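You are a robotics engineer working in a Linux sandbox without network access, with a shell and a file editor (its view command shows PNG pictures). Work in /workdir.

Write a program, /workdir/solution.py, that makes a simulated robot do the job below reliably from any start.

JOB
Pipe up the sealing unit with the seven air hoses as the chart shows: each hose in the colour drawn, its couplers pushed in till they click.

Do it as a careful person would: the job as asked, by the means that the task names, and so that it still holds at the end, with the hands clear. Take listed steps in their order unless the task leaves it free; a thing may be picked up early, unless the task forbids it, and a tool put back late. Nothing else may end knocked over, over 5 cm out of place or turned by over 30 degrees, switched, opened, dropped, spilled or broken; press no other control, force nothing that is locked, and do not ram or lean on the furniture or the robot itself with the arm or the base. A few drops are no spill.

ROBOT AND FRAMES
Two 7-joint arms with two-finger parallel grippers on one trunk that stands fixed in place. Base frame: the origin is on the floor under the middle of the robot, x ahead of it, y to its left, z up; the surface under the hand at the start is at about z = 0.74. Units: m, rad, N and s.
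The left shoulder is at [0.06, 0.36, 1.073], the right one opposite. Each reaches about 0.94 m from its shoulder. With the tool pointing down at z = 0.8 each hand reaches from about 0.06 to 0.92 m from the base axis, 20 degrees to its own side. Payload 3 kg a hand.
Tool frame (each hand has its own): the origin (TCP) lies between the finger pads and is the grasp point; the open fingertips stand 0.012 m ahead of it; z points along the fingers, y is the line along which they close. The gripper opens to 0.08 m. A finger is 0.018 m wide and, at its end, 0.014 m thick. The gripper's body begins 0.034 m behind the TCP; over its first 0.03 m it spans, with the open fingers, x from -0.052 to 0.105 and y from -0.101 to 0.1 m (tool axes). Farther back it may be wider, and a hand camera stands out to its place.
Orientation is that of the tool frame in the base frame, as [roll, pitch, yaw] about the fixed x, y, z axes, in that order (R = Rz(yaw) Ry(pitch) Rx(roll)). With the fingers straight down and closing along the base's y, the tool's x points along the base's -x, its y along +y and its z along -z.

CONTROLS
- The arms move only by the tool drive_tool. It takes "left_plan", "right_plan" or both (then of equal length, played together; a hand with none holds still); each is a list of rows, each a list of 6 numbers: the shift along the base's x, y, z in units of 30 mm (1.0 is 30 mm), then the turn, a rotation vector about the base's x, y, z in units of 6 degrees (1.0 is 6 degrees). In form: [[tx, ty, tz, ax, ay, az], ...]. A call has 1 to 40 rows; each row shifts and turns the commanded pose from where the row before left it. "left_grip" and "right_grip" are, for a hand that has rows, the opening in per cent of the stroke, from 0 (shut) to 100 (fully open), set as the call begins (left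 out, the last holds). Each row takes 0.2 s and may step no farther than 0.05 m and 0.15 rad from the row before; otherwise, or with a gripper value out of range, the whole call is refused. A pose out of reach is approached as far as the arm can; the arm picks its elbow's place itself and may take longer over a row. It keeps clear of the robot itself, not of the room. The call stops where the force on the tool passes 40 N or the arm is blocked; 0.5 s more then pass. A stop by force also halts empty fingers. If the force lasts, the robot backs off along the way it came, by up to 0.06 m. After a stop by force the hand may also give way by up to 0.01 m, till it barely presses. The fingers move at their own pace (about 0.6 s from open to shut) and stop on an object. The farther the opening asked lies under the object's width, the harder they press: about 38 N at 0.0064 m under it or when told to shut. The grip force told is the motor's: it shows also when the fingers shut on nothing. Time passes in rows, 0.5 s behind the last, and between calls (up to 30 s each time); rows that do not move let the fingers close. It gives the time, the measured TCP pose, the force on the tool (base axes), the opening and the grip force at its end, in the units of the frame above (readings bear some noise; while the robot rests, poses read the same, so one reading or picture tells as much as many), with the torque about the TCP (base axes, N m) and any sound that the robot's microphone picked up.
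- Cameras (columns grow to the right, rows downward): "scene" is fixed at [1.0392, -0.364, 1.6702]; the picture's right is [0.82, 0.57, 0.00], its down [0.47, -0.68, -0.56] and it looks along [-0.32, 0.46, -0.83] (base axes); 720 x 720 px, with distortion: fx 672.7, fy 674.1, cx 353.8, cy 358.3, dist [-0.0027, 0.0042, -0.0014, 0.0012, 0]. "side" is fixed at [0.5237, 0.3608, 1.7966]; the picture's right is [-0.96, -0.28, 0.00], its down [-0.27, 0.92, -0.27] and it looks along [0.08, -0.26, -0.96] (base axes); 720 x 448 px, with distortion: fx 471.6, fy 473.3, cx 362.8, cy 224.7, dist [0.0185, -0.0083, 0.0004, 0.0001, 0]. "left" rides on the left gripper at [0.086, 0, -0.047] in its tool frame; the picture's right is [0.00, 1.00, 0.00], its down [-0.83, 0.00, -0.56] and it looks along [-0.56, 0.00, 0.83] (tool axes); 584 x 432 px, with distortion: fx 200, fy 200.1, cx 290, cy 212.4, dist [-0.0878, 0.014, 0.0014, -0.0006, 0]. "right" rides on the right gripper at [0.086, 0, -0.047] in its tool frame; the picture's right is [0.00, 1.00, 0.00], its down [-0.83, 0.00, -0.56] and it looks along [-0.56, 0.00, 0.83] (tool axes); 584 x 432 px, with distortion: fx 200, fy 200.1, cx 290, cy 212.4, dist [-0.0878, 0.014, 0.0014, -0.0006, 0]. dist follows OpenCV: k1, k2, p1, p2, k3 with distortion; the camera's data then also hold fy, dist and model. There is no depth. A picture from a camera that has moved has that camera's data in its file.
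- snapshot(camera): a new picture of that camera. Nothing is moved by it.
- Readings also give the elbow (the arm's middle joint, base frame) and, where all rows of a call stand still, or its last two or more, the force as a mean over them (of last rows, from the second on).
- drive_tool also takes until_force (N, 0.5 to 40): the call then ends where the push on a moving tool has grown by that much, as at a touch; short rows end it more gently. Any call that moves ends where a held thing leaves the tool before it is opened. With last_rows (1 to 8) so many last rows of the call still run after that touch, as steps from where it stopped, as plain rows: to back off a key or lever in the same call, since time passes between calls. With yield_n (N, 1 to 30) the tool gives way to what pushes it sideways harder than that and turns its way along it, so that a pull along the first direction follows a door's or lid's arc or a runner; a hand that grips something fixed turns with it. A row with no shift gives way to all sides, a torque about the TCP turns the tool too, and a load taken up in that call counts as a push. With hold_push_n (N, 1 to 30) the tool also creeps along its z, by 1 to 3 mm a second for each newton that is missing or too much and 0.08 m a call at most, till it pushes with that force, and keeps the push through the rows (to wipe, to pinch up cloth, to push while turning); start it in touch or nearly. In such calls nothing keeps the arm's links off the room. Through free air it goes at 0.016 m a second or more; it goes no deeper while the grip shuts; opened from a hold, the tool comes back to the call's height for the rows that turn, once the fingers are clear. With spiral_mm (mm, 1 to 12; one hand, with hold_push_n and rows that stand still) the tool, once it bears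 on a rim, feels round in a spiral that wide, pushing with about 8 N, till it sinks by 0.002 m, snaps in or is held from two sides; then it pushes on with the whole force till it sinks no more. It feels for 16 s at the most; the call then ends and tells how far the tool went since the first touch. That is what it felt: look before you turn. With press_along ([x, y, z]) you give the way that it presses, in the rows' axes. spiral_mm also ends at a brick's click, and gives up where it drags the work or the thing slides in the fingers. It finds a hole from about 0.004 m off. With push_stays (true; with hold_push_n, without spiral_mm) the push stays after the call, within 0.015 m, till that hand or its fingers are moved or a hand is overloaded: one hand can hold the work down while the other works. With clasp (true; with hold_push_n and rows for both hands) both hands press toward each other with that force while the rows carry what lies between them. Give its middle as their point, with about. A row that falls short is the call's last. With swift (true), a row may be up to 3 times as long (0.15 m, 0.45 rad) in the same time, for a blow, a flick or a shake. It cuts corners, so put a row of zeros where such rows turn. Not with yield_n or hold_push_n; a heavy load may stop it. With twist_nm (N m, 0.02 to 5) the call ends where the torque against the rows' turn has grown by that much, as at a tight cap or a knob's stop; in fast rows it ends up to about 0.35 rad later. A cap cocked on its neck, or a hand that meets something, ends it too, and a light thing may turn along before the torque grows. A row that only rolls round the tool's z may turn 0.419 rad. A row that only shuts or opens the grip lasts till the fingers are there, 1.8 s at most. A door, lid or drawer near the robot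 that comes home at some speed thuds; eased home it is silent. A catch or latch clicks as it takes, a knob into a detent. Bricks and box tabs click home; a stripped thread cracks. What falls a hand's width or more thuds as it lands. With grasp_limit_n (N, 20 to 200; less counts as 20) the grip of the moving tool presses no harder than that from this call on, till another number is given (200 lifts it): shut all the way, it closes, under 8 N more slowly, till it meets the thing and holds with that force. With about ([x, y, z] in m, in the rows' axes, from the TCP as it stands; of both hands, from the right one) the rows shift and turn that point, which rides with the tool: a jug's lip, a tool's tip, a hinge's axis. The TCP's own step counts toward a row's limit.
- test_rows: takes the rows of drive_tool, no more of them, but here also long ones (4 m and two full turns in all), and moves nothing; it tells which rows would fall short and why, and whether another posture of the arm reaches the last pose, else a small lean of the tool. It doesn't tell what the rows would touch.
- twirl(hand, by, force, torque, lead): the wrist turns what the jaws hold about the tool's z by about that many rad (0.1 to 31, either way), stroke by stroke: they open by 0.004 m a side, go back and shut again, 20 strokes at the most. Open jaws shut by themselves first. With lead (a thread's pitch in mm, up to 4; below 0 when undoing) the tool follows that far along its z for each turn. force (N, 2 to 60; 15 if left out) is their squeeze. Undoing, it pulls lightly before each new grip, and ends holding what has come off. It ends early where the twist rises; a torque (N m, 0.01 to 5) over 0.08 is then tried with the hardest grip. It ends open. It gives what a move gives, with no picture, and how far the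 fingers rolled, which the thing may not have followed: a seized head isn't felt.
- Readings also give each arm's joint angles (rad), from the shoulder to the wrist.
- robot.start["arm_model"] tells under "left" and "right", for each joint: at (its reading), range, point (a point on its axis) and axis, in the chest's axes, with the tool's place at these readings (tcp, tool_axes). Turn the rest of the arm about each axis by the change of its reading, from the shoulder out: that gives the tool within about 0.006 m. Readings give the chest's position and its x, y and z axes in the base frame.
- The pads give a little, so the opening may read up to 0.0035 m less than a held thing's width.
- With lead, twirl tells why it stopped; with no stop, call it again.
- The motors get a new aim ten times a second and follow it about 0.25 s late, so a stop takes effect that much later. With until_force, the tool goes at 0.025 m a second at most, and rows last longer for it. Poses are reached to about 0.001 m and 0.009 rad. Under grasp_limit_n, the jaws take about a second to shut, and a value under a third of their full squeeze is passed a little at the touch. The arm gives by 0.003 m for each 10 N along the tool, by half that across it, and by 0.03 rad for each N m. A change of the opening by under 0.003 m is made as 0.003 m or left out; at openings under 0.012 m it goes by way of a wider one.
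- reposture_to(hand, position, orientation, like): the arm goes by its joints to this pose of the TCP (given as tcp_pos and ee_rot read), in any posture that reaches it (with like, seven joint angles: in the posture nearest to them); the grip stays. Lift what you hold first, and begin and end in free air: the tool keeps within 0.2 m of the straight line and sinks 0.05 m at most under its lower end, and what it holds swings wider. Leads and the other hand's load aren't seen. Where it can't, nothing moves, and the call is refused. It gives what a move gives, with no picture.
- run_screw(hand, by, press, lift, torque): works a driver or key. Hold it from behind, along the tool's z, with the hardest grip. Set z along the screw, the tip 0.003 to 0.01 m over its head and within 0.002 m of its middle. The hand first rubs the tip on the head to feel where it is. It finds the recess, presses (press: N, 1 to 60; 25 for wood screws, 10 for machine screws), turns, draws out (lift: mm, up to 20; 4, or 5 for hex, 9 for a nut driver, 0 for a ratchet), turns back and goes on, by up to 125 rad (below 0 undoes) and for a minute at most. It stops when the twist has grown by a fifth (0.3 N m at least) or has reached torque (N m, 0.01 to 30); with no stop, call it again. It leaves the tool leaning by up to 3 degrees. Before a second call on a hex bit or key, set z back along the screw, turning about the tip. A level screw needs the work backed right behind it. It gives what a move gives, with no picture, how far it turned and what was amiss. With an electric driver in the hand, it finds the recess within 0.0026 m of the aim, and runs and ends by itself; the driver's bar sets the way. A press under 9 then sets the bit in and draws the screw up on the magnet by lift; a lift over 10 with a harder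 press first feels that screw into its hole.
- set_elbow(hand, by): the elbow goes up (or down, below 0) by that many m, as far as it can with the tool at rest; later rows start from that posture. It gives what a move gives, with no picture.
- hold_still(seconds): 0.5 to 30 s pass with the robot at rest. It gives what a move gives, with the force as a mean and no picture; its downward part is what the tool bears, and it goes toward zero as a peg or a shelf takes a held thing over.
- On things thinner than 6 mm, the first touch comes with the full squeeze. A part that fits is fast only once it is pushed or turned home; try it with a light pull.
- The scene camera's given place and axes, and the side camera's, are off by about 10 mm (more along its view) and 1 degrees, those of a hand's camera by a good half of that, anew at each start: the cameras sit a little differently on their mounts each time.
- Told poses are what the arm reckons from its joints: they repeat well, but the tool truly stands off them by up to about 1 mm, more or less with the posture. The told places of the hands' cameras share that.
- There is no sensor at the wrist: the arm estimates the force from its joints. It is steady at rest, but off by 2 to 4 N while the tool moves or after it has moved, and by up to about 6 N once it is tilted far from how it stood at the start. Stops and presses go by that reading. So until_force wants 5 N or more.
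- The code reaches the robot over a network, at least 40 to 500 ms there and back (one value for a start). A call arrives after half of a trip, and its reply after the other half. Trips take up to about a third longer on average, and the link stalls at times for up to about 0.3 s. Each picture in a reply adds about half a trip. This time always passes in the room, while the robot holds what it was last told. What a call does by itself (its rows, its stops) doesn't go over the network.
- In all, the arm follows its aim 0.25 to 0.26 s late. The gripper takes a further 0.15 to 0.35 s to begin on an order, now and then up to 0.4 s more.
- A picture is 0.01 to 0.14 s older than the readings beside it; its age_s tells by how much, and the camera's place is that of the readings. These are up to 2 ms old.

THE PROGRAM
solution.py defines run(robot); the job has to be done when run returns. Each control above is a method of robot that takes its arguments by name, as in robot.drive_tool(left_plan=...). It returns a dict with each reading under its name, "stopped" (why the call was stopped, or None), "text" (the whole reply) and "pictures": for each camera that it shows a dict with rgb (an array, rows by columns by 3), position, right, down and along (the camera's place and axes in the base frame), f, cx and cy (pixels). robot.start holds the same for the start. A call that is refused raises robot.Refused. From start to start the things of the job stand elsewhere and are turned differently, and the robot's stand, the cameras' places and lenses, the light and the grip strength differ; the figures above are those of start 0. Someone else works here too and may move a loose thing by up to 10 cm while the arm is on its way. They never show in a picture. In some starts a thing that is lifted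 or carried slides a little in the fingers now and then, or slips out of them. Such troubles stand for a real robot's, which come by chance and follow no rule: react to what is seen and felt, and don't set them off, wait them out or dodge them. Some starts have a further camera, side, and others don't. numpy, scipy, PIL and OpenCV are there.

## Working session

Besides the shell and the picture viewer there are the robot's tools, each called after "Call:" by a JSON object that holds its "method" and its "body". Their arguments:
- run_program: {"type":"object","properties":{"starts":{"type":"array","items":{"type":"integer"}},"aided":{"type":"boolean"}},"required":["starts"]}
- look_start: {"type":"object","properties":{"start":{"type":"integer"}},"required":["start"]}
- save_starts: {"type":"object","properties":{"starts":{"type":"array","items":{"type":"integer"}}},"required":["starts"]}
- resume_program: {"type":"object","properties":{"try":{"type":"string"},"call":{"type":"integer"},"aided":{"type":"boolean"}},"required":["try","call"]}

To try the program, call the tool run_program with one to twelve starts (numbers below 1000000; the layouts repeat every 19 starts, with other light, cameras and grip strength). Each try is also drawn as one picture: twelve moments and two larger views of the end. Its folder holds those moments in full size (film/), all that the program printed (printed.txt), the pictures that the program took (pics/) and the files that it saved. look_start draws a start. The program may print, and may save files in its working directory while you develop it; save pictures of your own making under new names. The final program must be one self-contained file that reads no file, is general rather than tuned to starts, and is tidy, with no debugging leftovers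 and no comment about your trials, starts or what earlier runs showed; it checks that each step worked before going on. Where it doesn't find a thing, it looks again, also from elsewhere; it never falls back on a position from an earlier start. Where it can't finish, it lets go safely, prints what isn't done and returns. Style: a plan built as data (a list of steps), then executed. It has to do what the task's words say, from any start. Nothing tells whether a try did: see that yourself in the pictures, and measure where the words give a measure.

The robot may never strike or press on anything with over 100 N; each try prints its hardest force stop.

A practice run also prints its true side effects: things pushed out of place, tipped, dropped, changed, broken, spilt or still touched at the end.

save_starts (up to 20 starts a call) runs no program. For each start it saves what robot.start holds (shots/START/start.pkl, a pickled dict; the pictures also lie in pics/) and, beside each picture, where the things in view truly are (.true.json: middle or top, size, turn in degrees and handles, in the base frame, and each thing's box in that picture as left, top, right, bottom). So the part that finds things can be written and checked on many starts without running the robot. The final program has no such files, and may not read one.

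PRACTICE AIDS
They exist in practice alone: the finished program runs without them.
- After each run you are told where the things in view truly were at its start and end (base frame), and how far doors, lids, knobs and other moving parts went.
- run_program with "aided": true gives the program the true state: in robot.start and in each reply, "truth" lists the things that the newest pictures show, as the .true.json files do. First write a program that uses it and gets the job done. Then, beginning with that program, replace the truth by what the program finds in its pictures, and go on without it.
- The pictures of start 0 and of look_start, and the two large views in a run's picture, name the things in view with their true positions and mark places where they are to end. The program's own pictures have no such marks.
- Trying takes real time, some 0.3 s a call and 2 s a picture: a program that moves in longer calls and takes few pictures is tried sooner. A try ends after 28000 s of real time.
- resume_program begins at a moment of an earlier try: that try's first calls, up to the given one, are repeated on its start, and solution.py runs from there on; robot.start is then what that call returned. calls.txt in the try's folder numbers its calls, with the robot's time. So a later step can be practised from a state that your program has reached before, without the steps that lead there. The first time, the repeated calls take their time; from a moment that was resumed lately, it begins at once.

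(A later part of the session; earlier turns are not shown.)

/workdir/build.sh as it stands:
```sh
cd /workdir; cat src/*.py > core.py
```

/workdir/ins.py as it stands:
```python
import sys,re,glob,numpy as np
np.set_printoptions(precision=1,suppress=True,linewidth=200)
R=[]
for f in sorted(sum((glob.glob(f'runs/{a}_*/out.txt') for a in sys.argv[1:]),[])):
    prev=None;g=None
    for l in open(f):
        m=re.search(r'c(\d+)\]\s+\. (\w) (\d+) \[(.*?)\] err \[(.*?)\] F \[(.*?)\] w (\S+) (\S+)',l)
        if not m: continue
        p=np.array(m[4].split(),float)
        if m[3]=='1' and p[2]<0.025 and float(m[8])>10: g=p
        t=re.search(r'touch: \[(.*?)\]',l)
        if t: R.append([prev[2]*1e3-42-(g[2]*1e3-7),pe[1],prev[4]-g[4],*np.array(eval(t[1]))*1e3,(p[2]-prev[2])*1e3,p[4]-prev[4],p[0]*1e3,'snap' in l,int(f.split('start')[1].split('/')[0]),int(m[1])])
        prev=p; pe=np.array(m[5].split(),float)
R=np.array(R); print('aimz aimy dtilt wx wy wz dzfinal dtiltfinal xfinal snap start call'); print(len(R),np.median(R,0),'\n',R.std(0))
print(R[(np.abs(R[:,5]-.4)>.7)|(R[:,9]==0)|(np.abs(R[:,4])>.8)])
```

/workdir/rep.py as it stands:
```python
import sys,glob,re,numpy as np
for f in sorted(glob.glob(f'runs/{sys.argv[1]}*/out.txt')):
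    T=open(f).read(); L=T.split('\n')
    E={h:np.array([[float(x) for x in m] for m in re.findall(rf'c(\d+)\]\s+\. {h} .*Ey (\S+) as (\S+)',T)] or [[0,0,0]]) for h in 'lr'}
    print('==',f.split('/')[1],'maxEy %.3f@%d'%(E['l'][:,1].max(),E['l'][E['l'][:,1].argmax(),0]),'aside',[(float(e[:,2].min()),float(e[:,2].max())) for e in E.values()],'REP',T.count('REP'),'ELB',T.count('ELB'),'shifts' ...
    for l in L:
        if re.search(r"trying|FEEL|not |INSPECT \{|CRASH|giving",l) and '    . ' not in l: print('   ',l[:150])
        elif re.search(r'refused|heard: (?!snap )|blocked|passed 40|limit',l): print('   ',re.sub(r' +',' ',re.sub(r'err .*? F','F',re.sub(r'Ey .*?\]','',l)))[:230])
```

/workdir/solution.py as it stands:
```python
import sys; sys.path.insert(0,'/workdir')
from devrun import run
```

Call:
{"method": "run_program", "body": {"starts": [101,121,122,123,125,127,128,130]}}

```text
start 101: the program ran to its end; ended at 1022 s after 345 calls; force stops 0; side effects: none; picture: runs/033_start101/film.png
truly, at the start (base frame, m): black air hose middle [0.485, 0.323, 0.743]; black coupler middle [0.449, 0.201, 0.747], turned -1.0 degrees; black coupler middle [0.494, 0.196, 0.747], turned 153.0 degrees; blue air hose middle [0.479, -0.369, 0.743]; blue coupler middle [0.474, -0.257, 0.747], turned -173.0 degrees; blue coupler middle [0.518, -0.245, 0.747], turned 55.0 degrees; black air hose middle [0.715, 0.272, 0.743]; black coupler middle [0.621, 0.186, 0.747], turned -33.0 degrees; black coupler middle [0.656, 0.159, 0.747], turned 119.0 degrees; blue air hose middle [0.631, 0.123, 0.743]; blue coupler middle [0.634, 0.04, 0.747], turned 40.0 degrees; blue coupler middle [0.67, 0.013, 0.747], turned 133.0 degrees; yellow air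 hose middle [0.472, -0.097, 0.743]; yellow coupler middle [0.458, 0.028, 0.747], turned 123.0 degrees; yellow coupler middle [0.503, 0.025, 0.747], turned 150.0 degrees; black air hose middle [0.553, -0.522, 0.744]
truly, at the end (base frame, m): black air hose middle [0.596, 0.048, 0.769]; black coupler middle [0.697, 0.135, 0.781], turned -84.0 degrees; black coupler middle [0.697, -0.069, 0.782], turned -150.0 degrees; blue air hose middle [0.6, -0.17, 0.769]; blue coupler middle [0.698, -0.245, 0.782], turned -95.0 degrees; blue coupler middle [0.698, -0.19, 0.782], turned -79.0 degrees; black air hose middle [0.578, 0.028, 0.769]; black coupler middle [0.698, 0.045, 0.782], turned -74.0 degrees; black coupler middle [0.698, -0.01, 0.782], turned 90.0 degrees; blue air hose middle [0.598, 0.047, 0.758]; blue coupler middle [0.697, 0.08, 0.781], turned 88.0 degrees; blue coupler middle [0.697, -0.039, 0.782], turned 86.0 degrees; yellow air hose middle [0.587, -0.249, 0.776]; yellow coupler middle [0.698, -0.35, 0.781], turned -94.0 degrees; yellow coupler middle [0.697, -0.131, 0.782], turned -96.0 degrees; black air hose middle [0.589, -0.238, 0.77]
plugged 14

start 121: the program ran to its end; ended at 903 s after 309 calls; force stops 0; side effects: none; picture: runs/033_start121/film.png
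truly, at the start (base frame, m): black air hose middle [0.552, 0.334, 0.743]; black coupler middle [0.584, 0.212, 0.747], turned 32.0 degrees; black coupler middle [0.627, 0.23, 0.747], turned -174.0 degrees; blue air hose middle [0.521, -0.202, 0.743]; blue coupler middle [0.468, -0.087, 0.747], turned 19.0 degrees; blue coupler middle [0.512, -0.076, 0.747], turned 173.0 degrees; black air hose middle [0.678, 0.437, 0.743]; black coupler middle [0.641, 0.316, 0.747], turned -1.0 degrees; black coupler middle [0.685, 0.311, 0.747], turned 152.0 degrees; blue air hose middle [0.501, 0.452, 0.744]; blue coupler middle [0.551, 0.339, 0.747], turned 22.0 degrees; blue coupler middle [0.589, 0.357, 0.747], turned 68.0 degrees; yellow air hose middle [0.485, 0.008, 0.743]; yellow coupler middle [0.486, 0.108, 0.747], turned -178.0 degrees; yellow coupler middle [0.53, 0.121, 0.747], turned -174.0 degrees; black air hose middle [0.701, -0.121, 0.743]
truly, at the end (base frame, m): black air hose middle [0.627, 0.229, 0.764]; black coupler middle [0.748, 0.245, 0.782], turned 90.0 degrees; black coupler middle [0.748, 0.19, 0.782], turned -90.0 degrees; blue air hose middle [0.649, 0.239, 0.768]; blue coupler middle [0.748, 0.1, 0.782], turned -87.0 degrees; blue coupler middle [0.748, 0.37, 0.782], turned 91.0 degrees; black air hose middle [0.638, 0.241, 0.766]; black coupler middle [0.748, 0.335, 0.782], turned -90.0 degrees; black coupler middle [0.747, 0.131, 0.782], turned -93.0 degrees; blue air hose middle [0.631, 0.227, 0.766]; blue coupler middle [0.748, 0.28, 0.782], turned -89.0 degrees; blue coupler middle [0.748, 0.161, 0.782], turned -78.0 degrees; yellow air hose middle [0.647, -0.044, 0.767]; yellow coupler middle [0.748, -0.15, 0.782], turned -90.0 degrees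; yellow coupler middle [0.747, 0.069, 0.782], turned -84.0 degrees; black air hose middle [0.633, -0.031, 0.772]
plugged 14

start 122: the program ran to its end; ended at 948 s after 329 calls; force stops 0; side effects: none; picture: runs/033_start122/film.png
truly, at the start (base frame, m): black air hose middle [0.651, 0.207, 0.743]; black coupler middle [0.61, 0.104, 0.747], turned -33.0 degrees; black coupler middle [0.646, 0.077, 0.747], turned 133.0 degrees; blue air hose middle [0.587, -0.272, 0.747]; blue coupler middle [0.553, -0.153, 0.747], turned 17.0 degrees; blue coupler middle [0.598, -0.146, 0.747], turned -176.0 degrees; black air hose middle [0.741, 0.331, 0.743]; black coupler middle [0.672, 0.225, 0.747], turned -19.0 degrees; black coupler middle [0.713, 0.207, 0.747], turned 133.0 degrees; blue air hose middle [0.587, 0.292, 0.743]; blue coupler middle [0.567, 0.167, 0.747], turned 148.0 degrees; blue coupler middle [0.612, 0.168, 0.747], turned 150.0 degrees; yellow air hose middle [0.652, -0.103, 0.743]; yellow coupler middle [0.57, -0.006, 0.747], turned 157.0 degrees; yellow coupler middle [0.609, 0.016, 0.747], turned -175.0 degrees; black air hose middle [0.543, -0.397, 0.743]
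truly, at the end (base frame, m): black air hose middle [0.646, 0.095, 0.761]; black coupler middle [0.748, 0.145, 0.782], turned -110.0 degrees; black coupler middle [0.748, 0.091, 0.782], turned 92.0 degrees; blue air hose middle [0.633, -0.122, 0.765]; blue coupler middle [0.748, -0.145, 0.782], turned -87.0 degrees; blue coupler middle [0.747, -0.09, 0.782], turned 86.0 degrees; black air hose middle [0.645, 0.151, 0.771]; black coupler middle [0.748, 0.235, 0.782], turned 90.0 degrees; black coupler middle [0.748, 0.031, 0.782], turned -56.0 degrees; blue air hose middle [0.63, 0.133, 0.763]; blue coupler middle [0.748, 0.18, 0.782], turned -100.0 degrees; blue coupler middle [0.748, 0.061, 0.782], turned 88.0 degrees; yellow air hose middle [0.642, -0.121, 0.773]; yellow coupler middle [0.748, -0.25, 0.782], turned -89.0 degrees; yellow coupler middle [0.748, -0.03, 0.782], turned 91.0 degrees; black air hose middle [0.651, -0.101, 0.773]
plugged 14

start 123: the program ran to its end; ended at 1037 s after 367 calls; force stops 0; side effects: none; picture: runs/033_start123/film.png
truly, at the start (base frame, m): black air hose middle [0.522, 0.297, 0.745]; black coupler middle [0.463, 0.18, 0.747], turned -37.0 degrees; black coupler middle [0.486, 0.187, 0.747], turned -36.0 degrees; blue air hose middle [0.568, -0.245, 0.743]; blue coupler middle [0.567, -0.116, 0.747], turned 51.0 degrees; blue coupler middle [0.611, -0.128, 0.747], turned 165.0 degrees; black air hose middle [0.639, 0.332, 0.743]; black coupler middle [0.662, 0.208, 0.747], turned 26.0 degrees; black coupler middle [0.704, 0.223, 0.747], turned -180.0 degrees; blue air hose middle [0.525, 0.229, 0.743]; blue coupler middle [0.566, 0.107, 0.747], turned 165.0 degrees; blue coupler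 middle [0.604, 0.132, 0.747], turned -173.0 degrees; yellow air hose middle [0.497, -0.089, 0.743]; yellow coupler middle [0.497, 0.038, 0.747], turned 116.0 degrees; yellow coupler middle [0.541, 0.03, 0.747], turned 144.0 degrees; black air hose middle [0.601, -0.365, 0.744]
truly, at the end (base frame, m): black air hose middle [0.64, 0.125, 0.769]; black coupler middle [0.748, 0.235, 0.782], turned -105.0 degrees; black coupler middle [0.747, 0.031, 0.782], turned 88.0 degrees; blue air hose middle [0.627, -0.131, 0.771]; blue coupler middle [0.748, -0.145, 0.782], turned 100.0 degrees; blue coupler middle [0.748, -0.09, 0.782], turned 94.0 degrees; black air hose middle [0.627, 0.124, 0.758]; black coupler middle [0.747, 0.091, 0.783], turned 73.0 degrees; black coupler middle [0.748, 0.145, 0.782], turned 91.0 degrees; blue air hose middle [0.631, 0.119, 0.769]; blue coupler middle [0.748, 0.18, 0.782], turned 92.0 degrees; blue coupler middle [0.748, 0.061, 0.782], turned 89.0 degrees; yellow air hose middle [0.64, -0.146, 0.77]; yellow coupler middle [0.748, -0.249, 0.782], turned -91.0 degrees; yellow coupler middle [0.747, -0.031, 0.783], turned 129.0 degrees; black air hose middle [0.631, -0.131, 0.768]
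plugged 14

start 125: the program ran to its end; ended at 1020 s after 360 calls; force stops 0; side effects: none; picture: runs/033_start125/film.png
truly, at the start (base frame, m): black air hose middle [0.547, 0.372, 0.744]; black coupler middle [0.493, 0.257, 0.747], turned -52.0 degrees; black coupler middle [0.536, 0.246, 0.747], turned 87.0 degrees; blue air hose middle [0.378, -0.353, 0.741]; blue coupler middle [0.42, -0.234, 0.747], turned -30.0 degrees; blue coupler middle [0.459, -0.257, 0.747], turned -29.0 degrees; black air hose middle [0.517, 0.2, 0.743]; black coupler middle [0.56, 0.081, 0.747], turned 38.0 degrees; black coupler middle [0.599, 0.103, 0.747], turned 69.0 degrees; blue air hose middle [0.489, 0.244, 0.745]; blue coupler middle [0.463, 0.118, 0.747], turned -5.0 degrees; blue coupler middle [0.506, 0.122, 0.747], turned -2.0 degrees; yellow air hose middle [0.438, -0.166, 0.743]; yellow coupler middle [0.422, -0.056, 0.747], turned 160.0 degrees; yellow coupler middle [0.467, -0.057, 0.747], turned 162.0 degrees; black air hose middle [0.592, -0.255, 0.743]
truly, at the end (base frame, m): black air hose middle [0.588, 0.089, 0.764]; black coupler middle [0.697, -0.019, 0.782], turned -103.0 degrees; black coupler middle [0.698, 0.185, 0.782], turned 90.0 degrees; blue air hose middle [0.597, 0.082, 0.773]; blue coupler middle [0.698, -0.05, 0.782], turned -89.0 degrees; blue coupler middle [0.698, 0.22, 0.782], turned -89.0 degrees; black air hose middle [0.58, 0.058, 0.763]; black coupler middle [0.698, 0.095, 0.782], turned -123.0 degrees; black coupler middle [0.697, 0.041, 0.782], turned 88.0 degrees; blue air hose middle [0.59, 0.08, 0.762]; blue coupler middle [0.698, 0.13, 0.782], turned -96.0 degrees; blue coupler middle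 [0.698, 0.011, 0.782], turned 85.0 degrees; yellow air hose middle [0.602, -0.19, 0.761]; yellow coupler middle [0.698, -0.3, 0.782], turned -92.0 degrees; yellow coupler middle [0.697, -0.079, 0.782], turned -77.0 degrees; black air hose middle [0.582, -0.176, 0.769]
plugged 14

start 127: the program ran to its end; ended at 1083 s after 354 calls; force stops 0; side effects: none; picture: runs/033_start127/film.png
truly, at the start (base frame, m): black air hose middle [0.594, 0.268, 0.743]; black coupler middle [0.561, 0.146, 0.747], turned 2.0 degrees; black coupler middle [0.606, 0.142, 0.747], turned 151.0 degrees; blue air hose middle [0.552, -0.363, 0.743]; blue coupler middle [0.492, -0.251, 0.747], turned -177.0 degrees; blue coupler middle [0.535, -0.238, 0.747], turned 139.0 degrees; black air hose middle [0.629, 0.419, 0.743]; black coupler middle [0.654, 0.295, 0.747], turned 28.0 degrees; black coupler middle [0.695, 0.311, 0.747], turned -167.0 degrees; blue air hose middle [0.731, 0.332, 0.746]; blue coupler middle [0.667, 0.231, 0.747], turned -24.0 degrees; blue coupler middle [0.704, 0.206, 0.747], turned 143.0 degrees; yellow air hose middle [0.53, 0.079, 0.743]; yellow coupler middle [0.475, 0.192, 0.747], turned 144.0 degrees; yellow coupler middle [0.518, 0.205, 0.747], turned 168.0 degrees; black air hose middle [0.577, -0.226, 0.743]
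truly, at the end (base frame, m): black air hose middle [0.631, 0.173, 0.761]; black coupler middle [0.747, 0.195, 0.782], turned -88.0 degrees; black coupler middle [0.747, 0.141, 0.782], turned 84.0 degrees; blue air hose middle [0.66, 0.183, 0.777]; blue coupler middle [0.747, 0.32, 0.782], turned -91.0 degrees; blue coupler middle [0.748, 0.05, 0.782], turned 90.0 degrees; black air hose middle [0.646, 0.198, 0.767]; black coupler middle [0.748, 0.285, 0.782], turned -90.0 degrees; black coupler middle [0.747, 0.081, 0.782], turned -105.0 degrees; blue air hose middle [0.638, 0.191, 0.768]; blue coupler middle [0.748, 0.23, 0.782], turned -90.0 degrees; blue coupler middle [0.747, 0.111, 0.782], turned 70.0 degrees; yellow air hose middle [0.639, -0.084, 0.775]; yellow coupler middle [0.748, -0.2, 0.782], turned 86.0 degrees; yellow coupler middle [0.747, 0.019, 0.782], turned 69.0 degrees; black air hose middle [0.634, -0.078, 0.769]
plugged 14

start 128: the program ran to its end; ended at 1006 s after 330 calls; force stops 0; side effects: none; picture: runs/033_start128/film.png
truly, at the start (base frame, m): black air hose middle [0.582, 0.267, 0.743]; black coupler middle [0.536, 0.153, 0.747], turned 3.0 degrees; black coupler middle [0.579, 0.137, 0.747], turned 156.0 degrees; blue air hose middle [0.498, -0.293, 0.743]; blue coupler middle [0.425, -0.189, 0.747], turned 176.0 degrees; blue coupler middle [0.465, -0.17, 0.747], turned 163.0 degrees; black air hose middle [0.677, 0.324, 0.743]; black coupler middle [0.626, 0.211, 0.747], turned -17.0 degrees; black coupler middle [0.668, 0.196, 0.747], turned 154.0 degrees; blue air hose middle [0.557, 0.388, 0.744]; blue coupler middle [0.542, 0.262, 0.747], turned -179.0 degrees; blue coupler middle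 [0.587, 0.265, 0.747], turned -20.0 degrees; yellow air hose middle [0.467, -0.092, 0.743]; yellow coupler middle [0.495, 0.021, 0.747], turned 160.0 degrees; yellow coupler middle [0.54, 0.015, 0.747], turned 153.0 degrees; black air hose middle [0.614, -0.338, 0.743]
truly, at the end (base frame, m): black air hose middle [0.582, 0.176, 0.762]; black coupler middle [0.697, 0.195, 0.782], turned -89.0 degrees; black coupler middle [0.697, 0.141, 0.782], turned 92.0 degrees; blue air hose middle [0.601, 0.186, 0.767]; blue coupler middle [0.697, 0.049, 0.782], turned -97.0 degrees; blue coupler middle [0.698, 0.32, 0.782], turned -93.0 degrees; black air hose middle [0.587, 0.19, 0.77]; black coupler middle [0.698, 0.285, 0.782], turned -90.0 degrees; black coupler middle [0.698, 0.08, 0.782], turned 131.0 degrees; blue air hose middle [0.579, 0.182, 0.768]; blue coupler middle [0.698, 0.23, 0.782], turned 90.0 degrees; blue coupler middle [0.697, 0.111, 0.782], turned 65.0 degrees; yellow air hose middle [0.592, -0.088, 0.787]; yellow coupler middle [0.698, -0.2, 0.782], turned 75.0 degrees; yellow coupler middle [0.698, 0.02, 0.782], turned 147.0 degrees; black air hose middle [0.584, -0.078, 0.772]
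plugged 14

start 130: the program ran to its end; ended at 1011 s after 349 calls; force stops 0; side effects: none; picture: runs/033_start130/film.png
truly, at the start (base frame, m): black air hose middle [0.433, 0.284, 0.743]; black coupler middle [0.463, 0.197, 0.747], turned -13.0 degrees; black coupler middle [0.506, 0.184, 0.747], turned 153.0 degrees; blue air hose middle [0.478, -0.178, 0.743]; blue coupler middle [0.458, -0.061, 0.747], turned -172.0 degrees; blue coupler middle [0.501, -0.05, 0.747], turned 61.0 degrees; black air hose middle [0.607, 0.327, 0.743]; black coupler middle [0.566, 0.207, 0.747], turned -3.0 degrees; black coupler middle [0.61, 0.2, 0.747], turned 151.0 degrees; blue air hose middle [0.47, 0.423, 0.743]; blue coupler middle [0.441, 0.3, 0.747], turned 11.0 degrees; blue coupler middle [0.486, 0.298, 0.747], turned 151.0 degrees; yellow air hose middle [0.405, 0.033, 0.743]; yellow coupler middle [0.362, 0.152, 0.747], turned 122.0 degrees; yellow coupler middle [0.407, 0.16, 0.747], turned 152.0 degrees; black air hose middle [0.54, -0.17, 0.743]
truly, at the end (base frame, m): black air hose middle [0.561, 0.104, 0.758]; black coupler middle [0.648, 0.14, 0.782], turned 78.0 degrees; black coupler middle [0.648, 0.195, 0.782], turned -90.0 degrees; blue air hose middle [0.528, -0.075, 0.759]; blue coupler middle [0.647, -0.095, 0.782], turned 91.0 degrees; blue coupler middle [0.648, -0.04, 0.782], turned -85.0 degrees; black air hose middle [0.537, 0.189, 0.769]; black coupler middle [0.648, 0.285, 0.782], turned -90.0 degrees; black coupler middle [0.648, 0.08, 0.782], turned -34.0 degrees; blue air hose middle [0.538, 0.18, 0.765]; blue coupler middle [0.648, 0.23, 0.782], turned -90.0 degrees; blue coupler middle [0.647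, 0.111, 0.782], turned 53.0 degrees; yellow air hose middle [0.541, -0.082, 0.773]; yellow coupler middle [0.648, -0.2, 0.782], turned -87.0 degrees; yellow coupler middle [0.648, 0.02, 0.782], turned 90.0 degrees; black air hose middle [0.53, -0.071, 0.768]
plugged 14
```

```bash
cd /workdir; python3 rep.py 033 | cut -c1-170; python3 ins.py 033
```

```text
== 033_start101 maxEy 0.500@195 aside [(-0.053, 0.084), (-0.138, 0.085)] REP 8 ELB 0 shifts 3 pushes 14 [1022s c345] END 14 cpu 251.8
    [473s c155] trying again: the hose does not lie as it seemed to
== 033_start121 maxEy 0.360@99 aside [(-0.064, 0.096), (-0.087, 0.082)] REP 6 ELB 0 shifts 2 pushes 14 [903s c309] END 14 cpu 231.7
== 033_start122 maxEy 0.405@100 aside [(-0.068, 0.145), (-0.076, 0.071)] REP 4 ELB 0 shifts 3 pushes 14 [948s c329] END 14 cpu 235.4
== 033_start123 maxEy 0.421@106 aside [(-0.069, 0.084), (-0.084, 0.062)] REP 1 ELB 0 shifts 5 pushes 14 [1037s c367] END 14 cpu 260.66
== 033_start125 maxEy 0.449@154 aside [(-0.073, 0.106), (-0.088, 0.073)] REP 10 ELB 0 shifts 4 pushes 14 [1020s c360] END 14 cpu 279.35
    [206s c65] trying again: the hose does not lie as it seemed to
== 033_start127 maxEy 0.351@140 aside [(-0.082, 0.106), (-0.093, 0.063)] REP 8 ELB 0 shifts 4 pushes 14 [1082s c354] END 14 cpu 226.86
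    [1064s c343] . l 4 [-0.0158 0.2694 0.0473 1.8988 10.3132] F [-23.2 4. 12.1] w 0.0129 34.3 heard: snap
== 033_start128 maxEy 0.377@269 aside [(-0.168, 0.085), (-0.075, 0.068)] REP 8 ELB 2 shifts 3 pushes 14 [1006s c330] END 14 cpu 216.84
== 033_start130 maxEy 0.418@182 aside [(-0.109, 0.157), (-0.082, 0.183)] REP 16 ELB 5 shifts 3 pushes 14 [1011s c349] END 14 cpu 231.82
    [427s c139] trying again: the free end of the black hose from 1 to B2 is not in sight
aimz aimy dtilt wx wy wz dzfinal dtiltfinal xfinal snap start call
112 [ -0.5   0.    2.5   7.6   0.    0.8   0.2  -2.1 -16.1   1.  124.  181.5] 
 [ 0.4  0.3  0.3  0.5  0.3  0.4  0.6  0.5  1.1  0.1  8.5 95.2]
[[ -0.9   0.1   2.7   7.8   0.2   1.2   2.3  -2.3 -17.1   1.  101.   77. ]
 [ -0.2   0.3   2.8   7.4  -0.6   1.2   0.4  -3.1 -14.7   1.  101.  175. ]
 [ -0.2  -0.1   2.5   8.7   0.6  -0.7  -1.9  -2.  -15.2   1.  101.  188. ]
 [ -0.8  -0.1   2.1   7.7  -0.9   1.3   0.9  -3.2 -16.1   1.  101.  231. ]
 [ -0.    0.3   2.1   7.6  -0.8   1.1  -0.4  -2.8 -16.2   1.  101.  265. ]
 [ -0.4  -0.3   2.4   7.   -0.1   1.2  -0.6  -2.7 -17.1   1.  101.  278. ]
 [ -0.1  -0.2   2.9   7.5   0.3   1.1  -0.1  -3.2 -15.4   1.  121.  128. ]
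 [ -0.9   0.7   2.5   7.9   0.    1.1   0.6  -2.6 -17.2   1.  121.  287. ]
 [ -0.9   0.    2.7   7.9   0.1   1.1   0.5  -2.6 -14.9   1.  122.  319. ]
 [ -0.6   0.2   2.3   7.3   0.1   1.1  -0.5  -2.6 -16.1   1.  123.   53. ]
 [ -0.8   0.1   2.5   7.4   0.3   1.1   0.5  -2.7 -16.8   1.  123.  343. ]
 [ -0.9   0.3   2.5   7.4  -0.1   1.1   0.5  -2.7 -16.4   1.  125.  259. ]
 [ -0.5  -1.    2.6   7.9  -0.2   1.3   0.5  -3.  -16.9   1.  125.  283. ]
 [ -0.3  -0.2   2.9   7.5  -0.3   2.    1.2  -3.  -16.    1.  125.  351. ]
 [ -1.1  -0.2   2.8   8.   -0.7   1.4   1.   -3.6 -16.8   1.  127.  170. ]
 [ -0.6  -0.3   2.6   5.8  -0.9   2.3   1.6  -1.5 -19.2   0.  127.  342. ]
 [  0.4  -0.3   2.2   7.5   0.2   1.3   0.   -3.1 -15.8   1.  128.   42. ]
 [ -0.7  -0.7   2.3   7.7  -0.3   1.5   1.2  -2.5 -16.3   1.  128.  193. ]
 [  0.2  -0.3   3.2   7.5  -0.2   1.1  -0.8  -2.3 -16.5   1.  130.  172. ]]
```

```bash
cd /workdir && sh build.sh && cp core.py solution.py && wc solution.py && sed -n 1,330p solution.py
```

```text
 1442  7897 68971 solution.py
"""Pipe up the sealing unit with its seven air hoses.

Places are given in the unit's frame: the origin lies on the table under the mouth of port 4,
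x points into the ports, y along the unit to the left, z up. Angles are in degrees.
"""
import itertools
import re
from dataclasses import dataclass, replace

import cv2
import numpy as np
from scipy import ndimage, optimize
from scipy.spatial.transform import Rotation

# The piping chart.
CHART = (("1", "B2", "black"), ("2", "B1", "blue"), ("3", "A2", "black"), ("4", "A1", "blue"),
         ("5", "T", "yellow"), ("6", "C2", "black"), ("7", "C1", "blue"))

# The unit: the y of its ports, its red buttons, and the x, y and z ranges of its plate and blocks.
PORTS = {"A1": 0.27, "A2": 0.235, "B1": 0.18, "B2": 0.145, "1": 0.09, "2": 0.06, "3": 0.03,
         "4": 0.0, "5": -0.03, "6": -0.06, "7": -0.09, "C1": -0.145, "C2": -0.18, "T": -0.25}
UNEVEN_PORTS = ({"B1", "B2", "1"}, {"7", "C1", "C2"})  # their spacing fits nowhere else nearby
PORT_HEIGHT = 0.042
BUTTONS = np.array([[0.045, 0.2525], [0.045, 0.1625], [0.045, -0.1625]])
BUTTON_HEIGHT = 0.086
UNIT_ENDS = (-0.275, 0.288)
UNIT_BOXES = (((-0.004, 0.12), (-0.297, 0.307), (0.0, 0.009)),
              ((-0.002, 0.11), UNIT_ENDS, (0.0, 0.09)))

# The table: its rough height in the base frame, and the x and y ranges that are worked in.
TABLE_Z = 0.74
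TABLE = ((-0.335, 0.15), (-0.6, 0.6))
LEFTMOST = 0.52  # keeps the wrist off the wall at the table's left end

# The hoses. A coupler's parts: from and to along its axis, radius, and whether it is coloured.
COLOURS = ("black", "blue", "yellow")
HOSE_LENGTH = 0.415
TRACE_STEP = 0.004
MOST_DOUBT = 55.0  # of a traced course that is still taken for a hose
SLEEVE_RADIUS = 0.007
COUPLER_PARTS = ((-0.042, -0.018, 0.002, True), (-0.018, -0.009, 0.0036, False),
                 (-0.009, 0.009, SLEEVE_RADIUS, True), (0.009, 0.017, 0.0065, False),
                 (0.017, 0.025, 0.002, False))
SEATED_GAPS = (0.0245, 0.0295)  # from a port to the ferrule of a coupler that is home

# The robot.
SIDES = {"left": 1, "right": -1}
SHOULDER = np.array([0.06, 0.36, 1.073])
ARM_STRETCH, WRIST_BACK, WRIST_OFFSET = 0.708, 0.207, 0.088
STROKE = 0.08
PAD_CORNER = np.array([0.0087, 0.0499, 0.0092])
# Sections through a finger, in the tool's frame: z, half width, and y range beyond the opening.
FINGER_SECTIONS = ((0.013, 0.010, -0.003, 0.015), (-0.006, 0.012, -0.003, 0.017),
                   (-0.036, 0.022, 0.008, 0.062))
# The low parts of a hand that grasps at the table: from and to ahead of the TCP, half width.
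HAND_PARTS = {"body": (-0.04, 0.028, 0.104), "camera": (-0.12, 0.0, 0.025),
              "box": (0.0, 0.047, 0.03)}

# Handling.
LEAN = 10.0
GRASP_HEIGHT = 0.0146
PINCH_HEIGHT = 0.0136
TRAVEL_HEIGHT = 0.125
HANG_LENGTH, HANG_OFFSET = 0.454, 0.045  # a hose held by a coupler: below and behind the TCP
PUSH_FORCE, PUSH_SAG = 26.0, 2.5  # the push tips the hand forward by about this angle
MOST_MOVES, MOST_SETBACKS = 90, 18

# Looking: poses of the left hand, and x, offset in y and tilt for views of the table.
SEARCH_POSES = ((0.45, 0.4, 0.38, -40, 5), (0.45, 0.18, 0.38, 0, 0), (0.6, 0.25, 0.3, -20, -15))
CALIBRATION_POSES = ((-0.15, 0.24, 0.2, 0, -12), (-0.08, 0.17, 0.16, 0, 0),
                     (-0.05, 0.17, 0.14, 20, 30), (-0.08, 0.2, 0.12, -40, 15))
SURVEY_POSES = ((-0.135, 0.0, -12), (-0.135, 0.06, -12), (-0.09, -0.12, -16),
                (-0.09, 0.12, -16), (-0.135, -0.06, -12), (-0.2, 0.0, -8))


# ---------------------------------------------------------------- geometry and cameras

def wrap(angle):
    return (angle + 180.0) % 360.0 - 180.0


def heading(yaw):
    angle = np.radians(yaw)
    return np.stack([np.cos(angle), np.sin(angle), 0 * angle], -1)


def bearing(vector):
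    return float(np.degrees(np.arctan2(vector[1], vector[0])))


def distance(a, b):
    """Distance as seen from above."""
    return np.linalg.norm(np.asarray(a)[..., :2] - np.asarray(b)[..., :2], axis=-1)


def port_mouth(port):
    return np.array([0.0, PORTS[port], PORT_HEIGHT])


def grid(xs, ys, zs):
    """Points of an axis-parallel plane; one of the three arguments is a single number."""
    return np.stack(np.meshgrid(xs, ys, zs, indexing="ij"), -1).squeeze()


def peak(values):
    """Row and column of the highest value, to a fraction of a cell."""
    inner = values[1:-1, 1:-1]
    i, j = np.add(np.unravel_index(inner.argmax(), inner.shape), 1)
    return [k + np.clip((b - a) / max(4 * m - 2 * a - 2 * b, 1e-9), -1, 1)
            for k, (a, m, b) in ((i, values[i - 1:i + 2, j]), (j, values[i, j - 1:j + 2]))]


class Frame:
    """The unit's frame as it stands in the base frame."""

    def __init__(self, x=0.0, y=0.0, z=0.0, yaw=0.0):
        self.origin, self.yaw = np.array([x, y, z]), yaw
        self.axes = Rotation.from_euler("z", yaw, degrees=True).as_matrix()

    def from_base(self, point):
        return (np.asarray(point) - self.origin) @ self.axes

    def to_base(self, point):
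        return np.asarray(point) @ self.axes.T + self.origin


class View:
    """A picture with its camera's pose in a frame, corrected for the mounting error."""

    def __init__(self, picture, frame=Frame(), mount=np.zeros(6)):
        self.picture, self.frame = picture, frame
        u, _, v = np.linalg.svd(np.array([picture[k] for k in ("right", "down", "along")]).T)
        self.origin = frame.from_base(picture["position"] + u @ v @ mount[:3])
        self.axes = frame.axes.T @ u @ v @ Rotation.from_rotvec(mount[3:]).as_matrix()
        self.focal = np.array([picture["f"], picture.get("fy", picture["f"])])
        self.centre = np.array([picture["cx"], picture["cy"]])
        self.dist = np.array(picture.get("dist", np.zeros(5)), float)

    @property
    def rgb(self):
        return np.asarray(self.picture["rgb"], np.float32)

    def balanced(self):
        """The picture, scaled in each channel so that the table in front of the unit reads 1."""
        table = self.sample(self.rgb, grid(np.arange(-0.3, -0.02, 0.004),
                                           np.arange(-0.5, 0.5, 0.004), 0.0), np.nan)
        return self.rgb / np.nanmedian(table.reshape(-1, 3), 0)

    def from_tool(self, points):
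        """Where points that ride on the camera's hand were when the picture was taken."""
        return self.frame.from_base(self.picture["tcp"] + points @ self.picture["tool"].T)

    def faces(self, points):
        return (np.asarray(points) - self.origin) @ self.axes[:, 2] > 0.01

    def project(self, points):
        local = (np.asarray(points) - self.origin) @ self.axes
        depth = np.maximum(local[..., 2], 1e-3)
        x, y = np.clip(local[..., 0] / depth, -4, 4), np.clip(local[..., 1] / depth, -4, 4)
        k1, k2, p1, p2, k3 = self.dist
        r2 = x * x + y * y
        radial = 1 + r2 * (k1 + r2 * (k2 + r2 * k3))
        bent = np.stack([x * radial + 2 * p1 * x * y + p2 * (r2 + 2 * x * x),
                         y * radial + p1 * (r2 + 2 * y * y) + 2 * p2 * x * y], -1)
        return bent * self.focal + self.centre

    def rays(self, pixels):
        bent = (np.asarray(pixels, float).reshape(-1, 1, 2) - self.centre) / self.focal
        flat = cv2.undistortPointsIter(bent, np.eye(3), self.dist, None, None, (3, 40, 1e-9))
        return np.c_[flat.reshape(-1, 2), np.ones(len(flat))] @ self.axes.T

    def on_level(self, pixels, z):
        rays = self.rays(pixels)
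        return self.origin + rays * ((z - self.origin[2]) / np.minimum(rays[:, 2:], -1e-6))

    def sample(self, image, points, outside=0.0):
        """Values of an image that matches this picture, at a two-dimensional array of points."""
        pixels = self.project(points).astype(np.float32)
        return cv2.remap(image, pixels[..., 0], pixels[..., 1], cv2.INTER_LINEAR,
                         borderValue=(outside,) * 3)


# ---------------------------------------------------------------- finding the unit

def unit_from_buttons(picture):
    """Rough poses (x, y, yaw) of the unit, from the three red buttons on its cylinders."""
    view = View(picture)
    red, green, blue = cv2.split(cv2.GaussianBlur(view.rgb, (0, 0), 0.7))
    mask = (red > 1.7 * green) & (red > 1.7 * blue) & (red > 50)
    _, _, stats, middles = cv2.connectedComponentsWithStats(mask.astype(np.uint8))
    largest = [i + 1 for i in np.argsort(-stats[1:, 4])[:14] if stats[i + 1, 4] > 10]
    if len(largest) < 3:
        return []
    spots = view.on_level(middles[largest], TABLE_Z + BUTTON_HEIGHT)[:, :2]
    poses = []
    for triple in itertools.combinations(spots[np.argsort(-spots[:, 1])], 3):
        yaw = bearing(triple[0] - triple[2]) - 90
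        origins = np.array(triple) - BUTTONS @ Frame(yaw=yaw).axes[:2, :2].T
        if np.abs(origins - origins.mean(0)).max() < 0.02 and abs(yaw) < 45:
            poses.append([*origins.mean(0), yaw])
    return poses


def ring_mean(image, inner, outer):
    span = np.arange(-int(outer), int(outer) + 1)
    radius = np.hypot(*np.meshgrid(span, span))
    kernel = ((radius >= inner) & (radius <= outer)).astype(np.float32)
    return cv2.filter2D(image, -1, kernel / kernel.sum())


def find_ports(view, doubt):
    """Pixels of the open ports (dark holes in brass rings), sought within doubt of their places."""
    cell = 0.0005
    rgb = cv2.GaussianBlur(130 * view.balanced(), (0, 0), 0.5)
    grey = rgb.mean(2)
    brass = (rgb[..., 0] - rgb[..., 2]) / (rgb[..., 0] + rgb[..., 2] + 10)
    ys = np.arange(UNIT_ENDS[0] - doubt, UNIT_ENDS[1] + doubt, cell)
    zs = PORT_HEIGHT + np.arange(-doubt - 0.01, doubt + 0.01, cell)
    rows = {port: int(round((y - ys[0]) / cell)) for port, y in PORTS.items()}
    slack = int(doubt / cell)
    best = None
    for x in np.arange(-doubt, doubt + 1e-6, 0.004):
        plane = grid(x, ys, zs)
        light, tint = view.sample(grey, plane), view.sample(brass, plane)
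        hole = 1 - (cv2.GaussianBlur(light, (0, 0), 3) + 1) / (ring_mean(light, 9, 14) + 1)
        ring = ring_mean(np.clip((tint - 0.01) / 0.12, 0, 1), 9, 14)
        score = np.clip(hole, 0, 0.5) * np.clip(2.5 * ring - 1.5, 0, 1)
        spread = cv2.dilate(score, np.ones((9, 9)))
        comb = cv2.blur(sum(spread[r - slack:r + slack + 1] for r in rows.values()), (9, 9))
        if best is None or comb.max() > best[0]:
            best = (comb.max(), x, score, light, np.unravel_index(comb.argmax(), comb.shape))
    _, x, score, light, (shift, column) = best
    dark = -cv2.GaussianBlur(light, (0, 0), 3)
    found = {}
    for port, row in rows.items():
        top, left = row + shift - slack - 7, max(column - 7, 0)
        window = np.s_[top:top + 15, left:left + 15]
        if score[window].max() > 0.2:
            i, j = peak(dark[window])
            found[port] = view.project([x, ys[0] + (top + i) * cell, zs[0] + (left + j) * cell])
    return found


def find_pad_corners(pictures):
    """Pixels of the outer tip corners of the open gripper's black pads, from several pictures."""
    brightest = np.max([View(picture).rgb.mean(2) for picture in pictures], 0)
    view, corners = View(pictures[0]), {}
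    for side in (1, -1):
        guess = view.project(view.from_tool(PAD_CORNER * [1, side, 1]))
        left, top = np.round(guess).astype(int) - 50
        patch = cv2.GaussianBlur(brightest[top:top + 101, left:left + 101], (0, 0), 0.8)[:, ::side]
        pad, around = np.percentile(patch, [2, 25])
        dark = np.clip((0.5 * (pad + around) - patch) / (0.5 * (around - pad)) + 0.5, 0, 1)
        kernel = np.full((13, 13), -1.0, np.float32)
        kernel[6:, :7] = 0.0
        kernel[7:, :6] = 1.0
        kernel[6, 6] = -0.5
        match = cv2.filter2D(dark.astype(np.float32), -1, kernel)
        if match.max() > 24:
            i, j = peak(match)
            corners[side] = np.array([left + 50 + side * (j - 50), top + i])
    return corners


def calibrate(pictures, frame):
    """Fit the unit's frame and a hand camera's mounting error to the ports and pads it saw."""
    corners = find_pad_corners(pictures)
    spread = np.r_[0.05, 0.05, 0.01, 5.0, [0.007] * 3, [0.012] * 3,
                   np.tile([0.0003] * 3 + [0.001] * 3, len(pictures))]
    prior = np.r_[frame.origin, frame.yaw, np.zeros(len(spread) - 4)]

    def misfit(scaled, sightings):
        values = prior + scaled * spread
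        errors, pads = [], {side: [] for side in corners}
        for picture, ports, jitter in zip(pictures, sightings, values[10:].reshape(-1, 6)):
            view = View(picture, Frame(*values[:4]), values[4:10] + jitter)
            errors += [(view.project(port_mouth(p)) - pixel) / 0.15 for p, pixel in ports.items()]
            view = View(picture, mount=values[4:10])
            for side in corners:
                pads[side].append(view.project(view.from_tool(PAD_CORNER * [1, side, 1])))
        errors += [(np.mean(pads[side], 0) - pixel) / 0.5 for side, pixel in corners.items()]
        return np.concatenate([*errors, scaled])

    scaled = np.zeros(len(spread))
    for doubt in (0.056, 0.012, 0.004):
        values = prior + scaled * spread
        sightings = [find_ports(View(picture, Frame(*values[:4]), values[4:10]), doubt)
                     for picture in pictures]
        for loss in ("linear", "soft_l1"):
            fit = optimize.least_squares(misfit, scaled, args=(sightings,), loss=loss, f_scale=3,
                                         max_nfev=25)
            scaled = fit.x
    values = prior + scaled * spread
    telling = sum(group <= set(ports) for ports in sightings for group in UNEVEN_PORTS)
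    sound = (telling >= 2 and sum(len(ports) >= 4 for ports in sightings) >= 3
             and np.median(np.abs(fit.fun)) < 1.0)
    return Frame(*values[:4]), values[4:10], sound



# ---------------------------------------------------------------- finding hoses and couplers

@dataclass(eq=False)
class Coupler:
    colour: str
    place: np.ndarray
    yaw: float
    score: float = 1.0

    @property
    def tail(self):
        return self.place - 0.02 * heading(self.yaw)

    def overlaps(self, other):
        return distance(self.place, other.place) < 0.012

    def matches(self, other):
        return self.overlaps(other) and abs(wrap(self.yaw - other.yaw)) < 20


def ramp(values, zero, one):
    return np.clip((values - zero) / (one - zero), 0, 1).astype(np.float32)


def smooth(image, weights, sigma):
    """Weighted mean over a wide neighbourhood."""
    small = (cv2.resize(part, None, fx=0.25, fy=0.25, interpolation=cv2.INTER_AREA)
             for part in (image * weights[..., None], weights))
    sums, counts = (cv2.GaussianBlur(part, (0, 0), sigma / 4) + 1e-3 for part in small)
    return cv2.resize(sums / counts[..., None], image.shape[1::-1])
```

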